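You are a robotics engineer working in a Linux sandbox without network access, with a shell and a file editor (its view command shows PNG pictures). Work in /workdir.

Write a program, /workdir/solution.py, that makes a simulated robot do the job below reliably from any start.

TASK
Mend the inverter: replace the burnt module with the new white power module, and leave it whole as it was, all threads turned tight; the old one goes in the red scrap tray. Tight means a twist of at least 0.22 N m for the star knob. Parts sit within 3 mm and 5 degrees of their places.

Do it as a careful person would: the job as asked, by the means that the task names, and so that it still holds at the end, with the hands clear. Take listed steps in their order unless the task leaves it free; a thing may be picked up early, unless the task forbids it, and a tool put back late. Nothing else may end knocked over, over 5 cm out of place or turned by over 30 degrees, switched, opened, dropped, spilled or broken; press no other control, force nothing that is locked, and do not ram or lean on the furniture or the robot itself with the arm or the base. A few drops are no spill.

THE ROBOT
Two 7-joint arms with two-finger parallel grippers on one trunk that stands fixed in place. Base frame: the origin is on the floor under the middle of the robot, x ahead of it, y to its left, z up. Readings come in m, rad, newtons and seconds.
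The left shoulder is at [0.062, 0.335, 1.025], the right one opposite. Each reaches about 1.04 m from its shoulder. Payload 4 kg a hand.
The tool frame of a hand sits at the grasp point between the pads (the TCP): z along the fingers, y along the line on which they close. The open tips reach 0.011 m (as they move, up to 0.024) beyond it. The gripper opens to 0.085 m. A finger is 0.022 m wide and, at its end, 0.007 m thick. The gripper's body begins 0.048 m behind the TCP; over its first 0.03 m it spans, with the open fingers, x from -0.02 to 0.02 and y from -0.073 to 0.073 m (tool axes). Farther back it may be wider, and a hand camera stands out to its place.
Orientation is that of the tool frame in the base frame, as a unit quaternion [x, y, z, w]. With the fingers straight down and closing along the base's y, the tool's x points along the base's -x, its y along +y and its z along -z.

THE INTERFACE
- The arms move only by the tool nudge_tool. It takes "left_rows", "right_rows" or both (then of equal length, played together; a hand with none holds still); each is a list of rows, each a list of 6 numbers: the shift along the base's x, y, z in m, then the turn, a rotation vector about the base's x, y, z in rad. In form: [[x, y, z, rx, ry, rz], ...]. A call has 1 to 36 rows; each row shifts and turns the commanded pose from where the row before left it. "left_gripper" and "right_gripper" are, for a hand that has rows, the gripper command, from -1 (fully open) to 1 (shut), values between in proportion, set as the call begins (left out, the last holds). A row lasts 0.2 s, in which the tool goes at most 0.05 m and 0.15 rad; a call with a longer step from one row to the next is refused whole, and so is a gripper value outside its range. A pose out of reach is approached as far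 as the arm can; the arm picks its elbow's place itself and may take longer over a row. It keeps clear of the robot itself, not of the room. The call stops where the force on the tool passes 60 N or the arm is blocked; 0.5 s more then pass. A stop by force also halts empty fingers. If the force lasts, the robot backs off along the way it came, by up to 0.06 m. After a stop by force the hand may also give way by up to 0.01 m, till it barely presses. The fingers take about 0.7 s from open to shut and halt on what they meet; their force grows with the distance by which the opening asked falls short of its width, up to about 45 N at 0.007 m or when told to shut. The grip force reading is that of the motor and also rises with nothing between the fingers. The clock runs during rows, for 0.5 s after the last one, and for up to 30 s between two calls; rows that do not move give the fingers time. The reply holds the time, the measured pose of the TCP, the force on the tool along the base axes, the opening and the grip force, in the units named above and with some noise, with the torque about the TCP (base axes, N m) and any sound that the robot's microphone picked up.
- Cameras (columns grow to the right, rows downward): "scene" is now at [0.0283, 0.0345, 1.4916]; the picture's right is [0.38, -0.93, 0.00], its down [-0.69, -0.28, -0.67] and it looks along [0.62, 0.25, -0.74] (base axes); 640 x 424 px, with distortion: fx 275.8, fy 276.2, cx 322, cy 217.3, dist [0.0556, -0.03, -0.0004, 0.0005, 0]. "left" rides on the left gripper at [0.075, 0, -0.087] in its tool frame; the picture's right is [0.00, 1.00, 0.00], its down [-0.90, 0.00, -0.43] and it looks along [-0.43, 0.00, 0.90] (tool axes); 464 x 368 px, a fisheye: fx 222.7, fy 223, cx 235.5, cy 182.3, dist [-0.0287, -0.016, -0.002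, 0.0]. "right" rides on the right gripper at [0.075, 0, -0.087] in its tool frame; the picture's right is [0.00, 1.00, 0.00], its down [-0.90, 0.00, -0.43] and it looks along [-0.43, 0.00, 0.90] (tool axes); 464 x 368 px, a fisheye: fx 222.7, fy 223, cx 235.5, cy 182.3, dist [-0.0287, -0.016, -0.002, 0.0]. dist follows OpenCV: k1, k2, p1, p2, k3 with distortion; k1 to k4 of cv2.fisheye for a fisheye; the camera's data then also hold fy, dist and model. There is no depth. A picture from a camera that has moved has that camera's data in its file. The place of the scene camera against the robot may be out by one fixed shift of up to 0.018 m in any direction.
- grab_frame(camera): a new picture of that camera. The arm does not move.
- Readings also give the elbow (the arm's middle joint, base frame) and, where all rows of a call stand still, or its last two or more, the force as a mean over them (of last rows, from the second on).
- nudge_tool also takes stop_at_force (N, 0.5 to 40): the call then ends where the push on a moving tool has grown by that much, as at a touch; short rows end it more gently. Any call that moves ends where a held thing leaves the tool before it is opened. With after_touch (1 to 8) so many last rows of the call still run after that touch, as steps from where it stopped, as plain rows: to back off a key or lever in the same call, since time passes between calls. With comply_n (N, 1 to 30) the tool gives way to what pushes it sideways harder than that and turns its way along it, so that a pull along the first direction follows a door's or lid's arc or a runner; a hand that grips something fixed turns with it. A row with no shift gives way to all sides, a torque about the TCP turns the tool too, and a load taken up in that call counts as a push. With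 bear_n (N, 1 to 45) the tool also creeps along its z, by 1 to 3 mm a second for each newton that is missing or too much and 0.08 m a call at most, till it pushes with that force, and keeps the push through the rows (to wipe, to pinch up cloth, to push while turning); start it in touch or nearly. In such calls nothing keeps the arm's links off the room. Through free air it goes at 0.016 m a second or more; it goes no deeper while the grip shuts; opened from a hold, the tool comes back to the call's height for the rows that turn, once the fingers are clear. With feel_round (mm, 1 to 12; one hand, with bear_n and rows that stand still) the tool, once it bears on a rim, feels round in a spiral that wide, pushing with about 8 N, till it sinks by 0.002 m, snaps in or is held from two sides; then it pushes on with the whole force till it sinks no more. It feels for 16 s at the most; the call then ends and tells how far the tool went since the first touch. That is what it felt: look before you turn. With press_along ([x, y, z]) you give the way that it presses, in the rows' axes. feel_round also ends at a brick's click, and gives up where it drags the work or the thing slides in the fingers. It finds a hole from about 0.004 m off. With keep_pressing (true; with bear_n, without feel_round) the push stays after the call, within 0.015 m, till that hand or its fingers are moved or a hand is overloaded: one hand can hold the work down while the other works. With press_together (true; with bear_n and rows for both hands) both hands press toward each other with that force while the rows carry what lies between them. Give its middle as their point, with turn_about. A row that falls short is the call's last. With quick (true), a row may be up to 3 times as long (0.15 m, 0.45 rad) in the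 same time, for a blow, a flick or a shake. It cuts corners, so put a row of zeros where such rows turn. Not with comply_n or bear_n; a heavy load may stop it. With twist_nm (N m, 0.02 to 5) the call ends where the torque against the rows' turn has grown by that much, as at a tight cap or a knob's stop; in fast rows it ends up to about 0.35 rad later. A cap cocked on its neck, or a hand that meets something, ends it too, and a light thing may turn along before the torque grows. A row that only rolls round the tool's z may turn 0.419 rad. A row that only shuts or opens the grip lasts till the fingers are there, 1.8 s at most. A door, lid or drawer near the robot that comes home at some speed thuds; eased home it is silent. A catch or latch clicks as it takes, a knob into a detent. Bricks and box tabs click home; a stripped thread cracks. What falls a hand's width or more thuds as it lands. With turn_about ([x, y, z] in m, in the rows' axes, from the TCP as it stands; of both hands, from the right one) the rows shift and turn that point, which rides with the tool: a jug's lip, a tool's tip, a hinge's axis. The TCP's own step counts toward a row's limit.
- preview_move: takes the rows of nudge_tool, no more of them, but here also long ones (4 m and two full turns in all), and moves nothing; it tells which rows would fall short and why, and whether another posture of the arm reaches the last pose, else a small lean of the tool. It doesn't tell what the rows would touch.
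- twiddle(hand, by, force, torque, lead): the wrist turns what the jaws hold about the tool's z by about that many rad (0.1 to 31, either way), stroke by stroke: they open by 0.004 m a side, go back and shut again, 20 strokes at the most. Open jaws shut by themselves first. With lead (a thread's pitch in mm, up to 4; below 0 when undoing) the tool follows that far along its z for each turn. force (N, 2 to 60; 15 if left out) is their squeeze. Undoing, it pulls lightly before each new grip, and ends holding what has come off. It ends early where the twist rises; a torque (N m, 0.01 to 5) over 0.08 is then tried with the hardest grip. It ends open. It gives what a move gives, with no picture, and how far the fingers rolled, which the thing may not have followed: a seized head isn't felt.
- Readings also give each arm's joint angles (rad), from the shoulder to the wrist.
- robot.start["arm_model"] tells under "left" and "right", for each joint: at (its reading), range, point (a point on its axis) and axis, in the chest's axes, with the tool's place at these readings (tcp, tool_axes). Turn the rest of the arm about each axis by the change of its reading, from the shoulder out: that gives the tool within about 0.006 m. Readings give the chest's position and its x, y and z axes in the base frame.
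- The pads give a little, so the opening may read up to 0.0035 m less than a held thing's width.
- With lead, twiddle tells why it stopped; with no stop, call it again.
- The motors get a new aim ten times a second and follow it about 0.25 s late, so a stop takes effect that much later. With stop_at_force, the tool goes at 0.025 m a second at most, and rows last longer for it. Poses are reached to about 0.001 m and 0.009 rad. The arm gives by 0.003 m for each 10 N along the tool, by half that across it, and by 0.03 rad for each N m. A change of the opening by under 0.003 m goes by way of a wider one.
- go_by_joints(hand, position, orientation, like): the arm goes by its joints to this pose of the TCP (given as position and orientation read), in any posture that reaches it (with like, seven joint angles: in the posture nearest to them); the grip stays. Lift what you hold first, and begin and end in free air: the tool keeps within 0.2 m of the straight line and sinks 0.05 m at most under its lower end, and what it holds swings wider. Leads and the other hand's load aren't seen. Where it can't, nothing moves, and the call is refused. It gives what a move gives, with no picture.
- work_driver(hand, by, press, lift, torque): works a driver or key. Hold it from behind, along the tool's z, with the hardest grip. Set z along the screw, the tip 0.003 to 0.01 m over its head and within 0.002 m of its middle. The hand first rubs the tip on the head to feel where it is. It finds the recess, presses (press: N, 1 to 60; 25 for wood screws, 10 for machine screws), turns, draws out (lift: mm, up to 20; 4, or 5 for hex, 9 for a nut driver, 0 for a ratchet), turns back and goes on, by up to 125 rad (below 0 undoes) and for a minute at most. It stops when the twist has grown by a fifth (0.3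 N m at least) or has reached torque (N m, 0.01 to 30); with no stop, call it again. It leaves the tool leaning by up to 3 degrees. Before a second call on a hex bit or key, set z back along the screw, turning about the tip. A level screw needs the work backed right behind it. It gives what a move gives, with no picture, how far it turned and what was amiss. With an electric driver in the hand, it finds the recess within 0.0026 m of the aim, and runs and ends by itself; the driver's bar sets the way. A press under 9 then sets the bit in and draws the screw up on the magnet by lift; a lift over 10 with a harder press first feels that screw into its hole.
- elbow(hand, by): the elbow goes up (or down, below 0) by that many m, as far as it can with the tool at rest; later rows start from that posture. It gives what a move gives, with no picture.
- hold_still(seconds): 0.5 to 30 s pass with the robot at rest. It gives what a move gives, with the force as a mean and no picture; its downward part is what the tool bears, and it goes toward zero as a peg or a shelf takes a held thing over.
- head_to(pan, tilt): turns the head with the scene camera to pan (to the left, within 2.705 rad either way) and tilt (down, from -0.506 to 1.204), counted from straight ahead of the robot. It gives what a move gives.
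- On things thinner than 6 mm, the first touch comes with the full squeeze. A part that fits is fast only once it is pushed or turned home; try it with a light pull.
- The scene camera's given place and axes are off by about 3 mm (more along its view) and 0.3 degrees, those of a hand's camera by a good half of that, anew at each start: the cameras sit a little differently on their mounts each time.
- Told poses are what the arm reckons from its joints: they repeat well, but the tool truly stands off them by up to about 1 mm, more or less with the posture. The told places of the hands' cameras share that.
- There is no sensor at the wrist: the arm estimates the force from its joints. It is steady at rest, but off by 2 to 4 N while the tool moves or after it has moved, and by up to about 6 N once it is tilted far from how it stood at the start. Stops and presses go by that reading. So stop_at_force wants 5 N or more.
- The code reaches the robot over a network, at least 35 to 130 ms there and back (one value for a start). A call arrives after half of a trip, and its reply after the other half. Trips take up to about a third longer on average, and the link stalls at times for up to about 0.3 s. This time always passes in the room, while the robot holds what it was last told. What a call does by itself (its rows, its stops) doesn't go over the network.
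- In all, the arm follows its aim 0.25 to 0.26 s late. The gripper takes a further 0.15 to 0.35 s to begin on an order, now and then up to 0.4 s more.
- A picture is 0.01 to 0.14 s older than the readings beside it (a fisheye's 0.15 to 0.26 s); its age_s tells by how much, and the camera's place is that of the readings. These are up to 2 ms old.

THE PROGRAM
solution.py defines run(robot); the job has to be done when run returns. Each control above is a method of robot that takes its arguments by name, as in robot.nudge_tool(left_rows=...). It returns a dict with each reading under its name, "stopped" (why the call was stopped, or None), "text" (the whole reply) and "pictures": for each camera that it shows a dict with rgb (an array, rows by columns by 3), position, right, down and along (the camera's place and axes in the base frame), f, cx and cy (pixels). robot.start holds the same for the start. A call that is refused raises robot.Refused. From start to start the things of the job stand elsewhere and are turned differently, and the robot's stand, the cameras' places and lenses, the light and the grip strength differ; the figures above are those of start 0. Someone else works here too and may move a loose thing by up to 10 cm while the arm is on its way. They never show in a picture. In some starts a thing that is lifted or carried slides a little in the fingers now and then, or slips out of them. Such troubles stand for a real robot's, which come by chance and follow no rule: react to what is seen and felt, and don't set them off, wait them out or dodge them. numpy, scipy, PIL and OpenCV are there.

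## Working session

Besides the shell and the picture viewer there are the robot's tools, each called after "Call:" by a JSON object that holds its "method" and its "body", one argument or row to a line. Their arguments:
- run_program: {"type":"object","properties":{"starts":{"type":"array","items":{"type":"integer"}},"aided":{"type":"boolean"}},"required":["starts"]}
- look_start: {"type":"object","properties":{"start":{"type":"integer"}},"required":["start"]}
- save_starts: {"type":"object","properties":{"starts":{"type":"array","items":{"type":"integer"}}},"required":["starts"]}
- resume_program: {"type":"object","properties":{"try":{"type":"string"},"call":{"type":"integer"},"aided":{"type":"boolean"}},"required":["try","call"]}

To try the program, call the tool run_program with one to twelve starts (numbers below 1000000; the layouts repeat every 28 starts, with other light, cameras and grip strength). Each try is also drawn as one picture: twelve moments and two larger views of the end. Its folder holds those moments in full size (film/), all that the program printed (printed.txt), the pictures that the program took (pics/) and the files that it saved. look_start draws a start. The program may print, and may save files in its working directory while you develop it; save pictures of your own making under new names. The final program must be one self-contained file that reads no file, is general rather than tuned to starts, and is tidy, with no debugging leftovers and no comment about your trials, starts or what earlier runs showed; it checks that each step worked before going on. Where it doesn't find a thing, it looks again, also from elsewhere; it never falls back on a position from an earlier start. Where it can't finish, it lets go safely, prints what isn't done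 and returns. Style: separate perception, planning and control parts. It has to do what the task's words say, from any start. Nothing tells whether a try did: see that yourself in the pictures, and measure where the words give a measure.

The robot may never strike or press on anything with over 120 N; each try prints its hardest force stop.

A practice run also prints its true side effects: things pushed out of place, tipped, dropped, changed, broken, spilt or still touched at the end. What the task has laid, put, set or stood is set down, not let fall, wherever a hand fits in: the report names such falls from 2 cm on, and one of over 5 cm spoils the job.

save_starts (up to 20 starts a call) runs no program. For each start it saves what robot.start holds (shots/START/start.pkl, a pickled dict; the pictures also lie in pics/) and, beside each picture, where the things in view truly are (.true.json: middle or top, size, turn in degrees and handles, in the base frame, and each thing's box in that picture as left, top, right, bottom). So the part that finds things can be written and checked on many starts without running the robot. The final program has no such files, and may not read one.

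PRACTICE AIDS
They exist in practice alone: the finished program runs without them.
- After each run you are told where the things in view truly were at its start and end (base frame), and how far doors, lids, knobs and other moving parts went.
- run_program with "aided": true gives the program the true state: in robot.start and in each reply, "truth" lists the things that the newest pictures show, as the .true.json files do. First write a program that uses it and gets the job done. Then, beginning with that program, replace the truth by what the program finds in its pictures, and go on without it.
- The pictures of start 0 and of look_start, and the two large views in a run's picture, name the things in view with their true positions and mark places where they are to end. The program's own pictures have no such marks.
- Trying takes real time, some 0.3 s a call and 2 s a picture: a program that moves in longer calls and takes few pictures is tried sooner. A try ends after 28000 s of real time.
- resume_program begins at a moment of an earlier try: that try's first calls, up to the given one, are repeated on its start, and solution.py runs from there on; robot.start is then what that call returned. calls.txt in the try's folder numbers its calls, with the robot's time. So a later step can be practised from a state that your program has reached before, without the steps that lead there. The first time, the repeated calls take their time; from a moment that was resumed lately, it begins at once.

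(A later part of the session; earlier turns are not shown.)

Call:
{"method": "run_program", "body": {
  "starts": [91,92,93,94,95,96,97,98,99,100,101,102]
}}

```text
start 91: the program ran to its end; ended at 792 s after 219 calls; force stops 0; side effects: none; picture: runs/037_start91/film.png
truly, at the start (base frame, m): white power module middle [0.665, 0.371, 0.795], turned -90.0 degrees; white power module middle [0.603, 0.205, 0.752], turned -170.0 degrees; blue clamp bar middle [0.665, 0.335, 0.81], turned -90.0 degrees; orange finger guard middle [0.665, 0.335, 0.816], turned -90.0 degrees; burnt module middle [0.665, 0.299, 0.795], turned -90.0 degrees; red scrap tray top [0.72, 0.157, 0.744], turned -90.0 degrees; finned heat sink middle [0.665, 0.335, 0.783], turned -90.0 degrees; grey caddy middle [0.651, -0.025, 0.753], turned -90.0 degrees
truly, at the end (base frame, m): white power module middle [0.666, 0.371, 0.795], turned -90.0 degrees; white power module middle [0.665, 0.299, 0.795], turned -90.0 degrees; blue clamp bar middle [0.665, 0.335, 0.81], turned -90.0 degrees; orange finger guard middle [0.665, 0.335, 0.816], turned -91.0 degrees; burnt module middle [0.72, 0.156, 0.756], turned 180.0 degrees; red scrap tray top [0.72, 0.157, 0.744], turned -90.0 degrees; finned heat sink middle [0.665, 0.335, 0.783], turned -90.0 degrees; red scrap tray middle [0.72, 0.157, 0.751], turned -90.0 degrees; leaflet middle [0.915, 0.326, 0.873], turned -94.0 degrees; grey caddy middle [0.651, -0.025, 0.753], turned -90.0 degrees
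The inverter is mended, and the burnt module lies in the scrap tray.

start 92: the program ran to its end; ended at 851 s after 244 calls; force stops 0; side effects: none; picture: runs/037_start92/film.png
truly, at the start (base frame, m): white power module middle [0.665, 0.321, 0.795], turned -90.0 degrees; white power module middle [0.537, 0.192, 0.752], turned 61.0 degrees; blue clamp bar middle [0.665, 0.285, 0.81], turned -90.0 degrees; orange finger guard middle [0.665, 0.285, 0.816], turned -90.0 degrees; burnt module middle [0.665, 0.249, 0.795], turned -90.0 degrees; red scrap tray top [0.72, 0.107, 0.744], turned -90.0 degrees; finned heat sink middle [0.665, 0.285, 0.783], turned -90.0 degrees; grey caddy middle [0.651, -0.075, 0.753], turned -90.0 degrees
truly, at the end (base frame, m): white power module middle [0.666, 0.32, 0.795], turned -90.0 degrees; white power module middle [0.665, 0.249, 0.795], turned 90.0 degrees; blue clamp bar middle [0.664, 0.285, 0.81], turned -90.0 degrees; orange finger guard middle [0.665, 0.284, 0.816], turned -90.0 degrees; burnt module middle [0.722, 0.106, 0.756], turned -180.0 degrees; red scrap tray top [0.72, 0.107, 0.744], turned -90.0 degrees; finned heat sink middle [0.665, 0.284, 0.783], turned -90.0 degrees; red scrap tray middle [0.72, 0.107, 0.751], turned -90.0 degrees; leaflet middle [0.919, 0.289, 0.873], turned -85.0 degrees; grey caddy middle [0.651, -0.075, 0.753], turned -90.0 degrees
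fit knob: the fingers did not close on it; trying again
The inverter is mended, and the burnt module lies in the scrap tray.

start 93: the program ran to its end; ended at 783 s after 218 calls; force stops 0; side effects: none; picture: runs/037_start93/film.png
truly, at the start (base frame, m): white power module middle [0.665, 0.471, 0.795], turned -90.0 degrees; white power module middle [0.627, 0.254, 0.752], turned 18.0 degrees; blue clamp bar middle [0.665, 0.435, 0.81], turned -90.0 degrees; orange finger guard middle [0.665, 0.435, 0.816], turned -90.0 degrees; burnt module middle [0.665, 0.399, 0.795], turned -90.0 degrees; red scrap tray top [0.72, 0.257, 0.744], turned -90.0 degrees; finned heat sink middle [0.665, 0.435, 0.783], turned -90.0 degrees
truly, at the end (base frame, m): white power module middle [0.666, 0.471, 0.795], turned -90.0 degrees; white power module middle [0.665, 0.399, 0.795], turned 90.0 degrees; blue clamp bar middle [0.666, 0.435, 0.81], turned -90.0 degrees; orange finger guard middle [0.665, 0.435, 0.816], turned -90.0 degrees; burnt module middle [0.722, 0.256, 0.756], turned -180.0 degrees; red scrap tray top [0.72, 0.257, 0.744], turned -90.0 degrees; finned heat sink middle [0.665, 0.435, 0.783], turned -90.0 degrees; red scrap tray middle [0.72, 0.257, 0.751], turned -90.0 degrees; grey caddy middle [0.651, 0.075, 0.753], turned -90.0 degrees; leaflet middle [0.954, 0.425, 0.873], turned -82.0 degrees
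The inverter is mended, and the burnt module lies in the scrap tray.

start 94: the program ran to its end; ended at 785 s after 217 calls; force stops 0; side effects: none; picture: runs/037_start94/film.png
truly, at the start (base frame, m): white power module middle [0.665, 0.371, 0.795], turned -90.0 degrees; white power module middle [0.53, 0.252, 0.752], turned -98.0 degrees; blue clamp bar middle [0.665, 0.335, 0.81], turned -90.0 degrees; orange finger guard middle [0.665, 0.335, 0.816], turned -90.0 degrees; burnt module middle [0.665, 0.299, 0.795], turned -90.0 degrees; red scrap tray top [0.72, 0.157, 0.744], turned -90.0 degrees
truly, at the end (base frame, m): white power module middle [0.666, 0.371, 0.795], turned -90.0 degrees; white power module middle [0.666, 0.3, 0.795], turned -90.0 degrees; blue clamp bar middle [0.666, 0.336, 0.81], turned -90.0 degrees; orange finger guard middle [0.665, 0.335, 0.816], turned -90.0 degrees; burnt module middle [0.722, 0.154, 0.756], turned 180.0 degrees; red scrap tray top [0.72, 0.157, 0.744], turned -90.0 degrees; finned heat sink middle [0.665, 0.335, 0.783], turned -90.0 degrees; red scrap tray middle [0.72, 0.157, 0.751], turned -90.0 degrees; leaflet middle [0.934, 0.332, 0.873], turned -84.0 degrees; grey caddy middle [0.651, -0.025, 0.753], turned -90.0 degrees
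The inverter is mended, and the burnt module lies in the scrap tray.

start 95: the program ran to its end; ended at 782 s after 221 calls; force stops 0; side effects: none; picture: runs/037_start95/film.png
truly, at the start (base frame, m): white power module middle [0.665, 0.371, 0.795], turned -90.0 degrees; white power module middle [0.561, 0.311, 0.752], turned -99.0 degrees; blue clamp bar middle [0.665, 0.335, 0.81], turned -90.0 degrees; orange finger guard middle [0.665, 0.335, 0.816], turned -90.0 degrees; burnt module middle [0.665, 0.299, 0.795], turned -90.0 degrees; red scrap tray top [0.676, 0.147, 0.744], turned -105.0 degrees; finned heat sink middle [0.665, 0.335, 0.783], turned -90.0 degrees
truly, at the end (base frame, m): white power module middle [0.666, 0.371, 0.795], turned -90.0 degrees; white power module middle [0.666, 0.299, 0.795], turned -90.0 degrees; blue clamp bar middle [0.666, 0.336, 0.81], turned -90.0 degrees; orange finger guard middle [0.666, 0.335, 0.816], turned -90.0 degrees; burnt module middle [0.678, 0.146, 0.756], turned 165.0 degrees; red scrap tray top [0.676, 0.147, 0.744], turned -105.0 degrees; finned heat sink middle [0.666, 0.335, 0.783], turned -90.0 degrees; red scrap tray middle [0.676, 0.147, 0.751], turned -105.0 degrees; grey caddy middle [0.651, -0.025, 0.753], turned -90.0 degrees; leaflet middle [0.934, 0.384, 0.873], turned -77.0 degrees
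The inverter is mended, and the burnt module lies in the scrap tray.

start 96: the program ran to its end; ended at 789 s after 220 calls; force stops 0; side effects: none; picture: runs/037_start96/film.png
truly, at the start (base frame, m): white power module middle [0.665, 0.371, 0.795], turned -90.0 degrees; white power module middle [0.603, 0.136, 0.752], turned 59.0 degrees; blue clamp bar middle [0.665, 0.335, 0.81], turned -90.0 degrees; orange finger guard middle [0.665, 0.335, 0.816], turned -90.0 degrees; burnt module middle [0.665, 0.299, 0.795], turned -90.0 degrees; red scrap tray top [0.72, 0.157, 0.744], turned -90.0 degrees; finned heat sink middle [0.665, 0.335, 0.783], turned -90.0 degrees; grey caddy middle [0.651, -0.025, 0.753], turned -90.0 degrees
truly, at the end (base frame, m): white power module middle [0.665, 0.371, 0.795], turned -90.0 degrees; white power module middle [0.665, 0.299, 0.795], turned 90.0 degrees; blue clamp bar middle [0.666, 0.335, 0.81], turned -90.0 degrees; orange finger guard middle [0.665, 0.335, 0.816], turned -90.0 degrees; burnt module middle [0.723, 0.155, 0.756], turned 180.0 degrees; red scrap tray top [0.72, 0.157, 0.744], turned -90.0 degrees; finned heat sink middle [0.665, 0.335, 0.783], turned -90.0 degrees; red scrap tray middle [0.72, 0.157, 0.751], turned -90.0 degrees; grey caddy middle [0.651, -0.025, 0.753], turned -90.0 degrees; leaflet middle [0.944, 0.357, 0.873], turned -89.0 degrees
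The inverter is mended, and the burnt module lies in the scrap tray.

start 97: the program ran to its end; ended at 796 s after 225 calls; force stops 0; side effects: none; picture: runs/037_start97/film.png
truly, at the start (base frame, m): white power module middle [0.665, 0.321, 0.795], turned -90.0 degrees; white power module middle [0.575, 0.136, 0.752], turned 88.0 degrees; blue clamp bar middle [0.665, 0.285, 0.81], turned -90.0 degrees; orange finger guard middle [0.665, 0.285, 0.816], turned -90.0 degrees; burnt module middle [0.665, 0.249, 0.795], turned -90.0 degrees; red scrap tray top [0.72, 0.107, 0.744], turned -90.0 degrees; finned heat sink middle [0.665, 0.285, 0.783], turned -90.0 degrees; grey caddy middle [0.651, -0.075, 0.753], turned -90.0 degrees
truly, at the end (base frame, m): white power module middle [0.666, 0.32, 0.795], turned -90.0 degrees; white power module middle [0.665, 0.249, 0.795], turned 90.0 degrees; blue clamp bar middle [0.666, 0.285, 0.81], turned -90.0 degrees; orange finger guard middle [0.665, 0.285, 0.816], turned -90.0 degrees; burnt module middle [0.721, 0.106, 0.756], turned -180.0 degrees; red scrap tray top [0.72, 0.107, 0.744], turned -90.0 degrees; finned heat sink middle [0.665, 0.285, 0.783], turned -90.0 degrees; red scrap tray middle [0.72, 0.107, 0.751], turned -90.0 degrees; leaflet middle [0.902, 0.277, 0.873], turned -90.0 degrees; grey caddy middle [0.651, -0.075, 0.753], turned -90.0 degrees
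The inverter is mended, and the burnt module lies in the scrap tray.

start 98: the program ran to its end; ended at 778 s after 218 calls; force stops 0; side effects: none; picture: runs/037_start98/film.png
truly, at the start (base frame, m): white power module middle [0.665, 0.321, 0.795], turned -90.0 degrees; white power module middle [0.527, 0.267, 0.752], turned -26.0 degrees; blue clamp bar middle [0.665, 0.285, 0.81], turned -90.0 degrees; orange finger guard middle [0.665, 0.285, 0.816], turned -90.0 degrees; burnt module middle [0.665, 0.249, 0.795], turned -90.0 degrees; red scrap tray top [0.668, 0.094, 0.744], turned -179.0 degrees; finned heat sink middle [0.665, 0.285, 0.783], turned -90.0 degrees; red scrap tray middle [0.668, 0.094, 0.751], turned -179.0 degrees; grey caddy middle [0.651, -0.075, 0.753], turned -90.0 degrees
truly, at the end (base frame, m): white power module middle [0.666, 0.32, 0.795], turned -90.0 degrees; white power module middle [0.666, 0.249, 0.795], turned 90.0 degrees; blue clamp bar middle [0.666, 0.285, 0.81], turned -90.0 degrees; orange finger guard middle [0.666, 0.284, 0.816], turned -90.0 degrees; burnt module middle [0.67, 0.094, 0.756], turned -87.0 degrees; red scrap tray top [0.668, 0.094, 0.744], turned -179.0 degrees; finned heat sink middle [0.666, 0.284, 0.783], turned -90.0 degrees; red scrap tray middle [0.668, 0.094, 0.751], turned -179.0 degrees; leaflet middle [0.873, 0.38, 0.873], turned -79.0 degrees; grey caddy middle [0.651, -0.075, 0.753], turned -90.0 degrees
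The inverter is mended, and the burnt module lies in the scrap tray.

start 99: the program ran to its end; ended at 861 s after 247 calls; force stops 0; side effects: none; picture: runs/037_start99/film.png
truly, at the start (base frame, m): white power module middle [0.665, 0.371, 0.795], turned -90.0 degrees; white power module middle [0.546, 0.185, 0.752], turned -179.0 degrees; blue clamp bar middle [0.665, 0.335, 0.81], turned -90.0 degrees; orange finger guard middle [0.665, 0.335, 0.816], turned -90.0 degrees; burnt module middle [0.665, 0.299, 0.795], turned -90.0 degrees; red scrap tray top [0.72, 0.157, 0.744], turned -90.0 degrees; grey caddy middle [0.651, -0.025, 0.753], turned -90.0 degrees
truly, at the end (base frame, m): white power module middle [0.666, 0.371, 0.795], turned -90.0 degrees; white power module middle [0.665, 0.299, 0.795], turned -89.0 degrees; blue clamp bar middle [0.665, 0.336, 0.81], turned -90.0 degrees; orange finger guard middle [0.665, 0.335, 0.816], turned -90.0 degrees; burnt module middle [0.722, 0.156, 0.756], turned -179.0 degrees; red scrap tray top [0.72, 0.157, 0.744], turned -90.0 degrees; finned heat sink middle [0.665, 0.335, 0.783], turned -90.0 degrees; red scrap tray middle [0.72, 0.157, 0.751], turned -90.0 degrees; grey caddy middle [0.651, -0.025, 0.753], turned -90.0 degrees; leaflet middle [0.928, 0.394, 0.873], turned -94.0 degrees
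fit knob: the fingers did not close on it; trying again
The inverter is mended, and the burnt module lies in the scrap tray.

start 100: the program ran to its end; ended at 791 s after 221 calls; force stops 0; side effects: none; picture: runs/037_start100/film.png
truly, at the start (base frame, m): white power module middle [0.665, 0.371, 0.795], turned -90.0 degrees; white power module middle [0.546, 0.141, 0.752], turned 125.0 degrees; blue clamp bar middle [0.665, 0.335, 0.81], turned -90.0 degrees; orange finger guard middle [0.665, 0.335, 0.816], turned -90.0 degrees; burnt module middle [0.665, 0.299, 0.795], turned -90.0 degrees; red scrap tray top [0.691, 0.172, 0.744], turned -93.0 degrees; finned heat sink middle [0.665, 0.335, 0.783], turned -90.0 degrees; tone generator cord middle [0.52, 0.941, 0.779]
truly, at the end (base frame, m): white power module middle [0.665, 0.371, 0.795], turned -91.0 degrees; white power module middle [0.664, 0.3, 0.795], turned -91.0 degrees; blue clamp bar middle [0.664, 0.336, 0.81], turned -91.0 degrees; orange finger guard middle [0.664, 0.335, 0.816], turned -91.0 degrees; burnt module middle [0.692, 0.172, 0.756], turned 177.0 degrees; red scrap tray top [0.691, 0.172, 0.744], turned -93.0 degrees; finned heat sink middle [0.664, 0.335, 0.783], turned -91.0 degrees; red scrap tray middle [0.691, 0.172, 0.751], turned -93.0 degrees; leaflet middle [0.923, 0.32, 0.873], turned -95.0 degrees; grey caddy middle [0.651, -0.025, 0.753], turned -90.0 degrees
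The inverter is mended, and the burnt module lies in the scrap tray.

start 101: the program ran to its end; ended at 793 s after 224 calls; force stops 0; side effects: none; picture: runs/037_start101/film.png
truly, at the start (base frame, m): white power module middle [0.665, 0.371, 0.795], turned -90.0 degrees; white power module middle [0.568, 0.414, 0.752], turned 20.0 degrees; blue clamp bar middle [0.665, 0.335, 0.81], turned -90.0 degrees; orange finger guard middle [0.665, 0.335, 0.816], turned -90.0 degrees; burnt module middle [0.665, 0.299, 0.795], turned -90.0 degrees; red scrap tray top [0.72, 0.157, 0.744], turned -90.0 degrees; finned heat sink middle [0.665, 0.335, 0.783], turned -90.0 degrees; tone generator cord middle [0.52, 0.941, 0.779]
truly, at the end (base frame, m): white power module middle [0.664, 0.371, 0.795], turned -90.0 degrees; white power module middle [0.664, 0.299, 0.795], turned 90.0 degrees; blue clamp bar middle [0.663, 0.336, 0.81], turned -90.0 degrees; orange finger guard middle [0.664, 0.335, 0.816], turned -90.0 degrees; burnt module middle [0.721, 0.156, 0.756], turned -180.0 degrees; red scrap tray top [0.72, 0.157, 0.744], turned -90.0 degrees; finned heat sink middle [0.664, 0.335, 0.783], turned -90.0 degrees; red scrap tray middle [0.72, 0.157, 0.751], turned -90.0 degrees; grey caddy middle [0.651, -0.025, 0.753], turned -90.0 degrees; leaflet middle [0.952, 0.323, 0.873], turned -104.0 degrees
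The inverter is mended, and the burnt module lies in the scrap tray.

start 102: the program ran to its end; ended at 785 s after 219 calls; force stops 0; side effects: none; picture: runs/037_start102/film.png
truly, at the start (base frame, m): white power module middle [0.665, 0.371, 0.795], turned -90.0 degrees; white power module middle [0.569, 0.122, 0.752], turned 151.0 degrees; blue clamp bar middle [0.665, 0.335, 0.81], turned -90.0 degrees; orange finger guard middle [0.665, 0.335, 0.816], turned -90.0 degrees; burnt module middle [0.665, 0.299, 0.795], turned -90.0 degrees; red scrap tray top [0.72, 0.157, 0.744], turned -90.0 degrees; finned heat sink middle [0.665, 0.335, 0.783], turned -90.0 degrees
truly, at the end (base frame, m): white power module middle [0.666, 0.371, 0.795], turned -90.0 degrees; white power module middle [0.665, 0.299, 0.795], turned -90.0 degrees; blue clamp bar middle [0.666, 0.336, 0.81], turned -91.0 degrees; orange finger guard middle [0.665, 0.335, 0.816], turned -90.0 degrees; burnt module middle [0.723, 0.155, 0.756], turned -180.0 degrees; red scrap tray top [0.72, 0.157, 0.744], turned -90.0 degrees; finned heat sink middle [0.665, 0.335, 0.783], turned -90.0 degrees; red scrap tray middle [0.72, 0.157, 0.751], turned -90.0 degrees; leaflet middle [0.934, 0.361, 0.873], turned -103.0 degrees; grey caddy middle [0.651, -0.025, 0.753], turned -90.0 degrees
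The inverter is mended, and the burnt module lies in the scrap tray.
```

```bash
cd /workdir; cat runs/037_*/printed.txt | sort | uniq -c; cmp solution.py final_candidate.py && echo same; for s in 92 99; do ls runs/037_start$s/pics | grep png | tr '\n' ' '; echo; done
```

```text
     12 The inverter is mended, and the burnt module lies in the scrap tray.
      2 fit knob: the fingers did not close on it; trying again
same
000_left.png 000_right.png 000_scene.png 003_scene.png 006_left.png 010_left.png 013_left.png 015_left.png 019_left.png 023_left.png 030_left.png 044_left.png 072_left.png 078_left.png 089_left.png 093_left.png 099_left.png 102_left.png 112_left.png 116_left.png 123_left.png 126_left.png 151_left.png 157_left.png 160_left.png 171_left.png 175_left.png 186_left.png 188_left.png 190_left.png 194_left.png 196_left.png 198_left.png 203_left.png 209_left.png 212_left.png 234_left.png 247_left.png 251_left.png 257_left.png 260_left.png 272_left.png 
000_left.png 000_right.png 000_scene.png 003_scene.png 006_left.png 010_left.png 013_left.png 015_left.png 019_left.png 023_left.png 030_left.png 044_left.png 072_left.png 078_left.png 089_left.png 093_left.png 099_left.png 102_left.png 112_left.png 116_left.png 123_left.png 126_left.png 151_left.png 157_left.png 160_left.png 171_left.png 175_left.png 186_left.png 188_left.png 190_left.png 194_left.png 196_left.png 199_left.png 204_left.png 210_left.png 213_left.png 219_left.png 238_left.png 251_left.png 255_left.png 261_left.png 264_left.png 276_left.png 
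```

View /workdir/runs/037_start99/film.png

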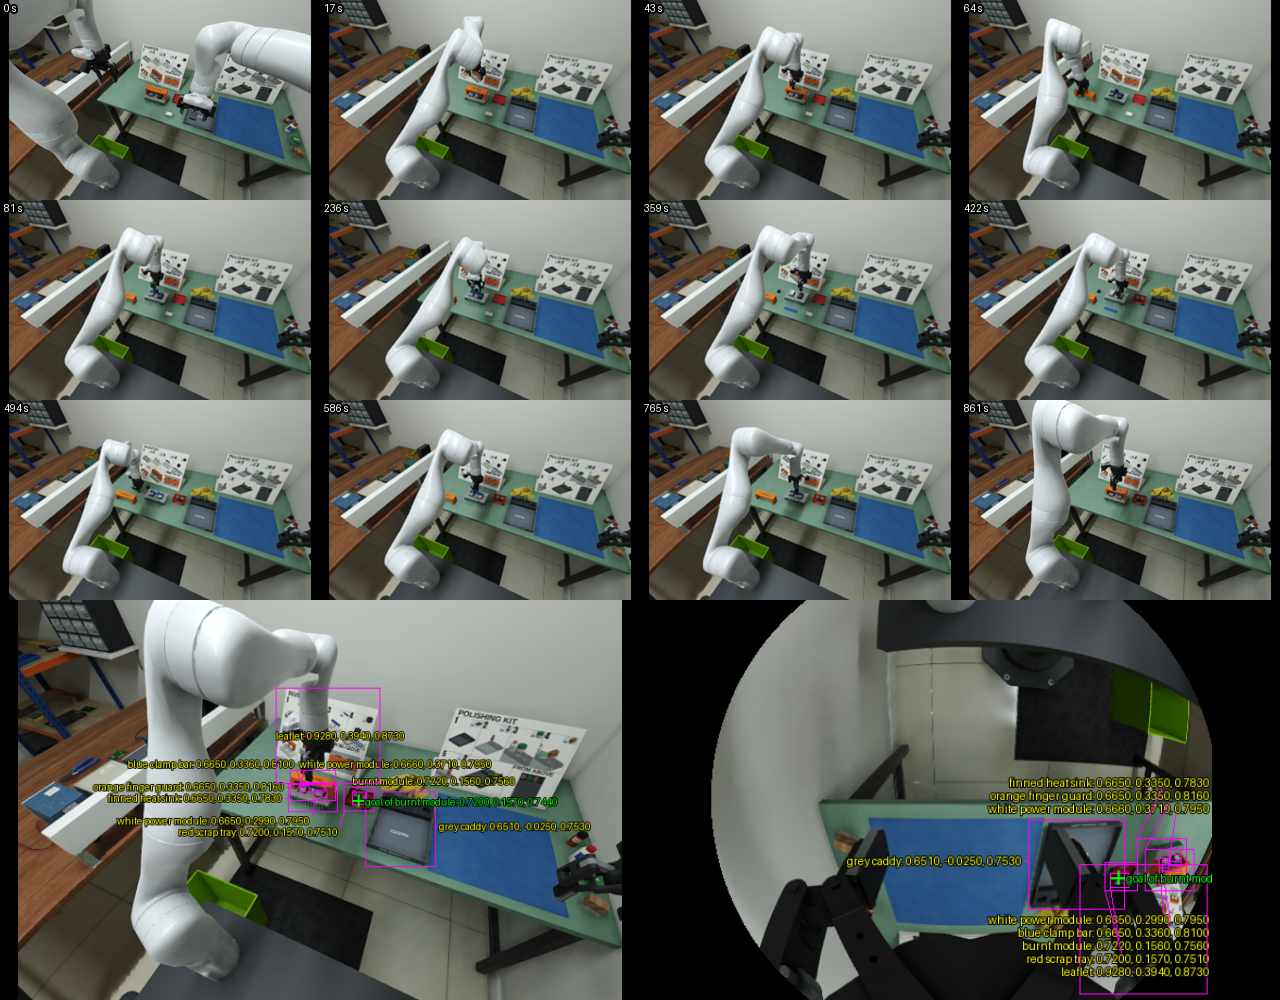

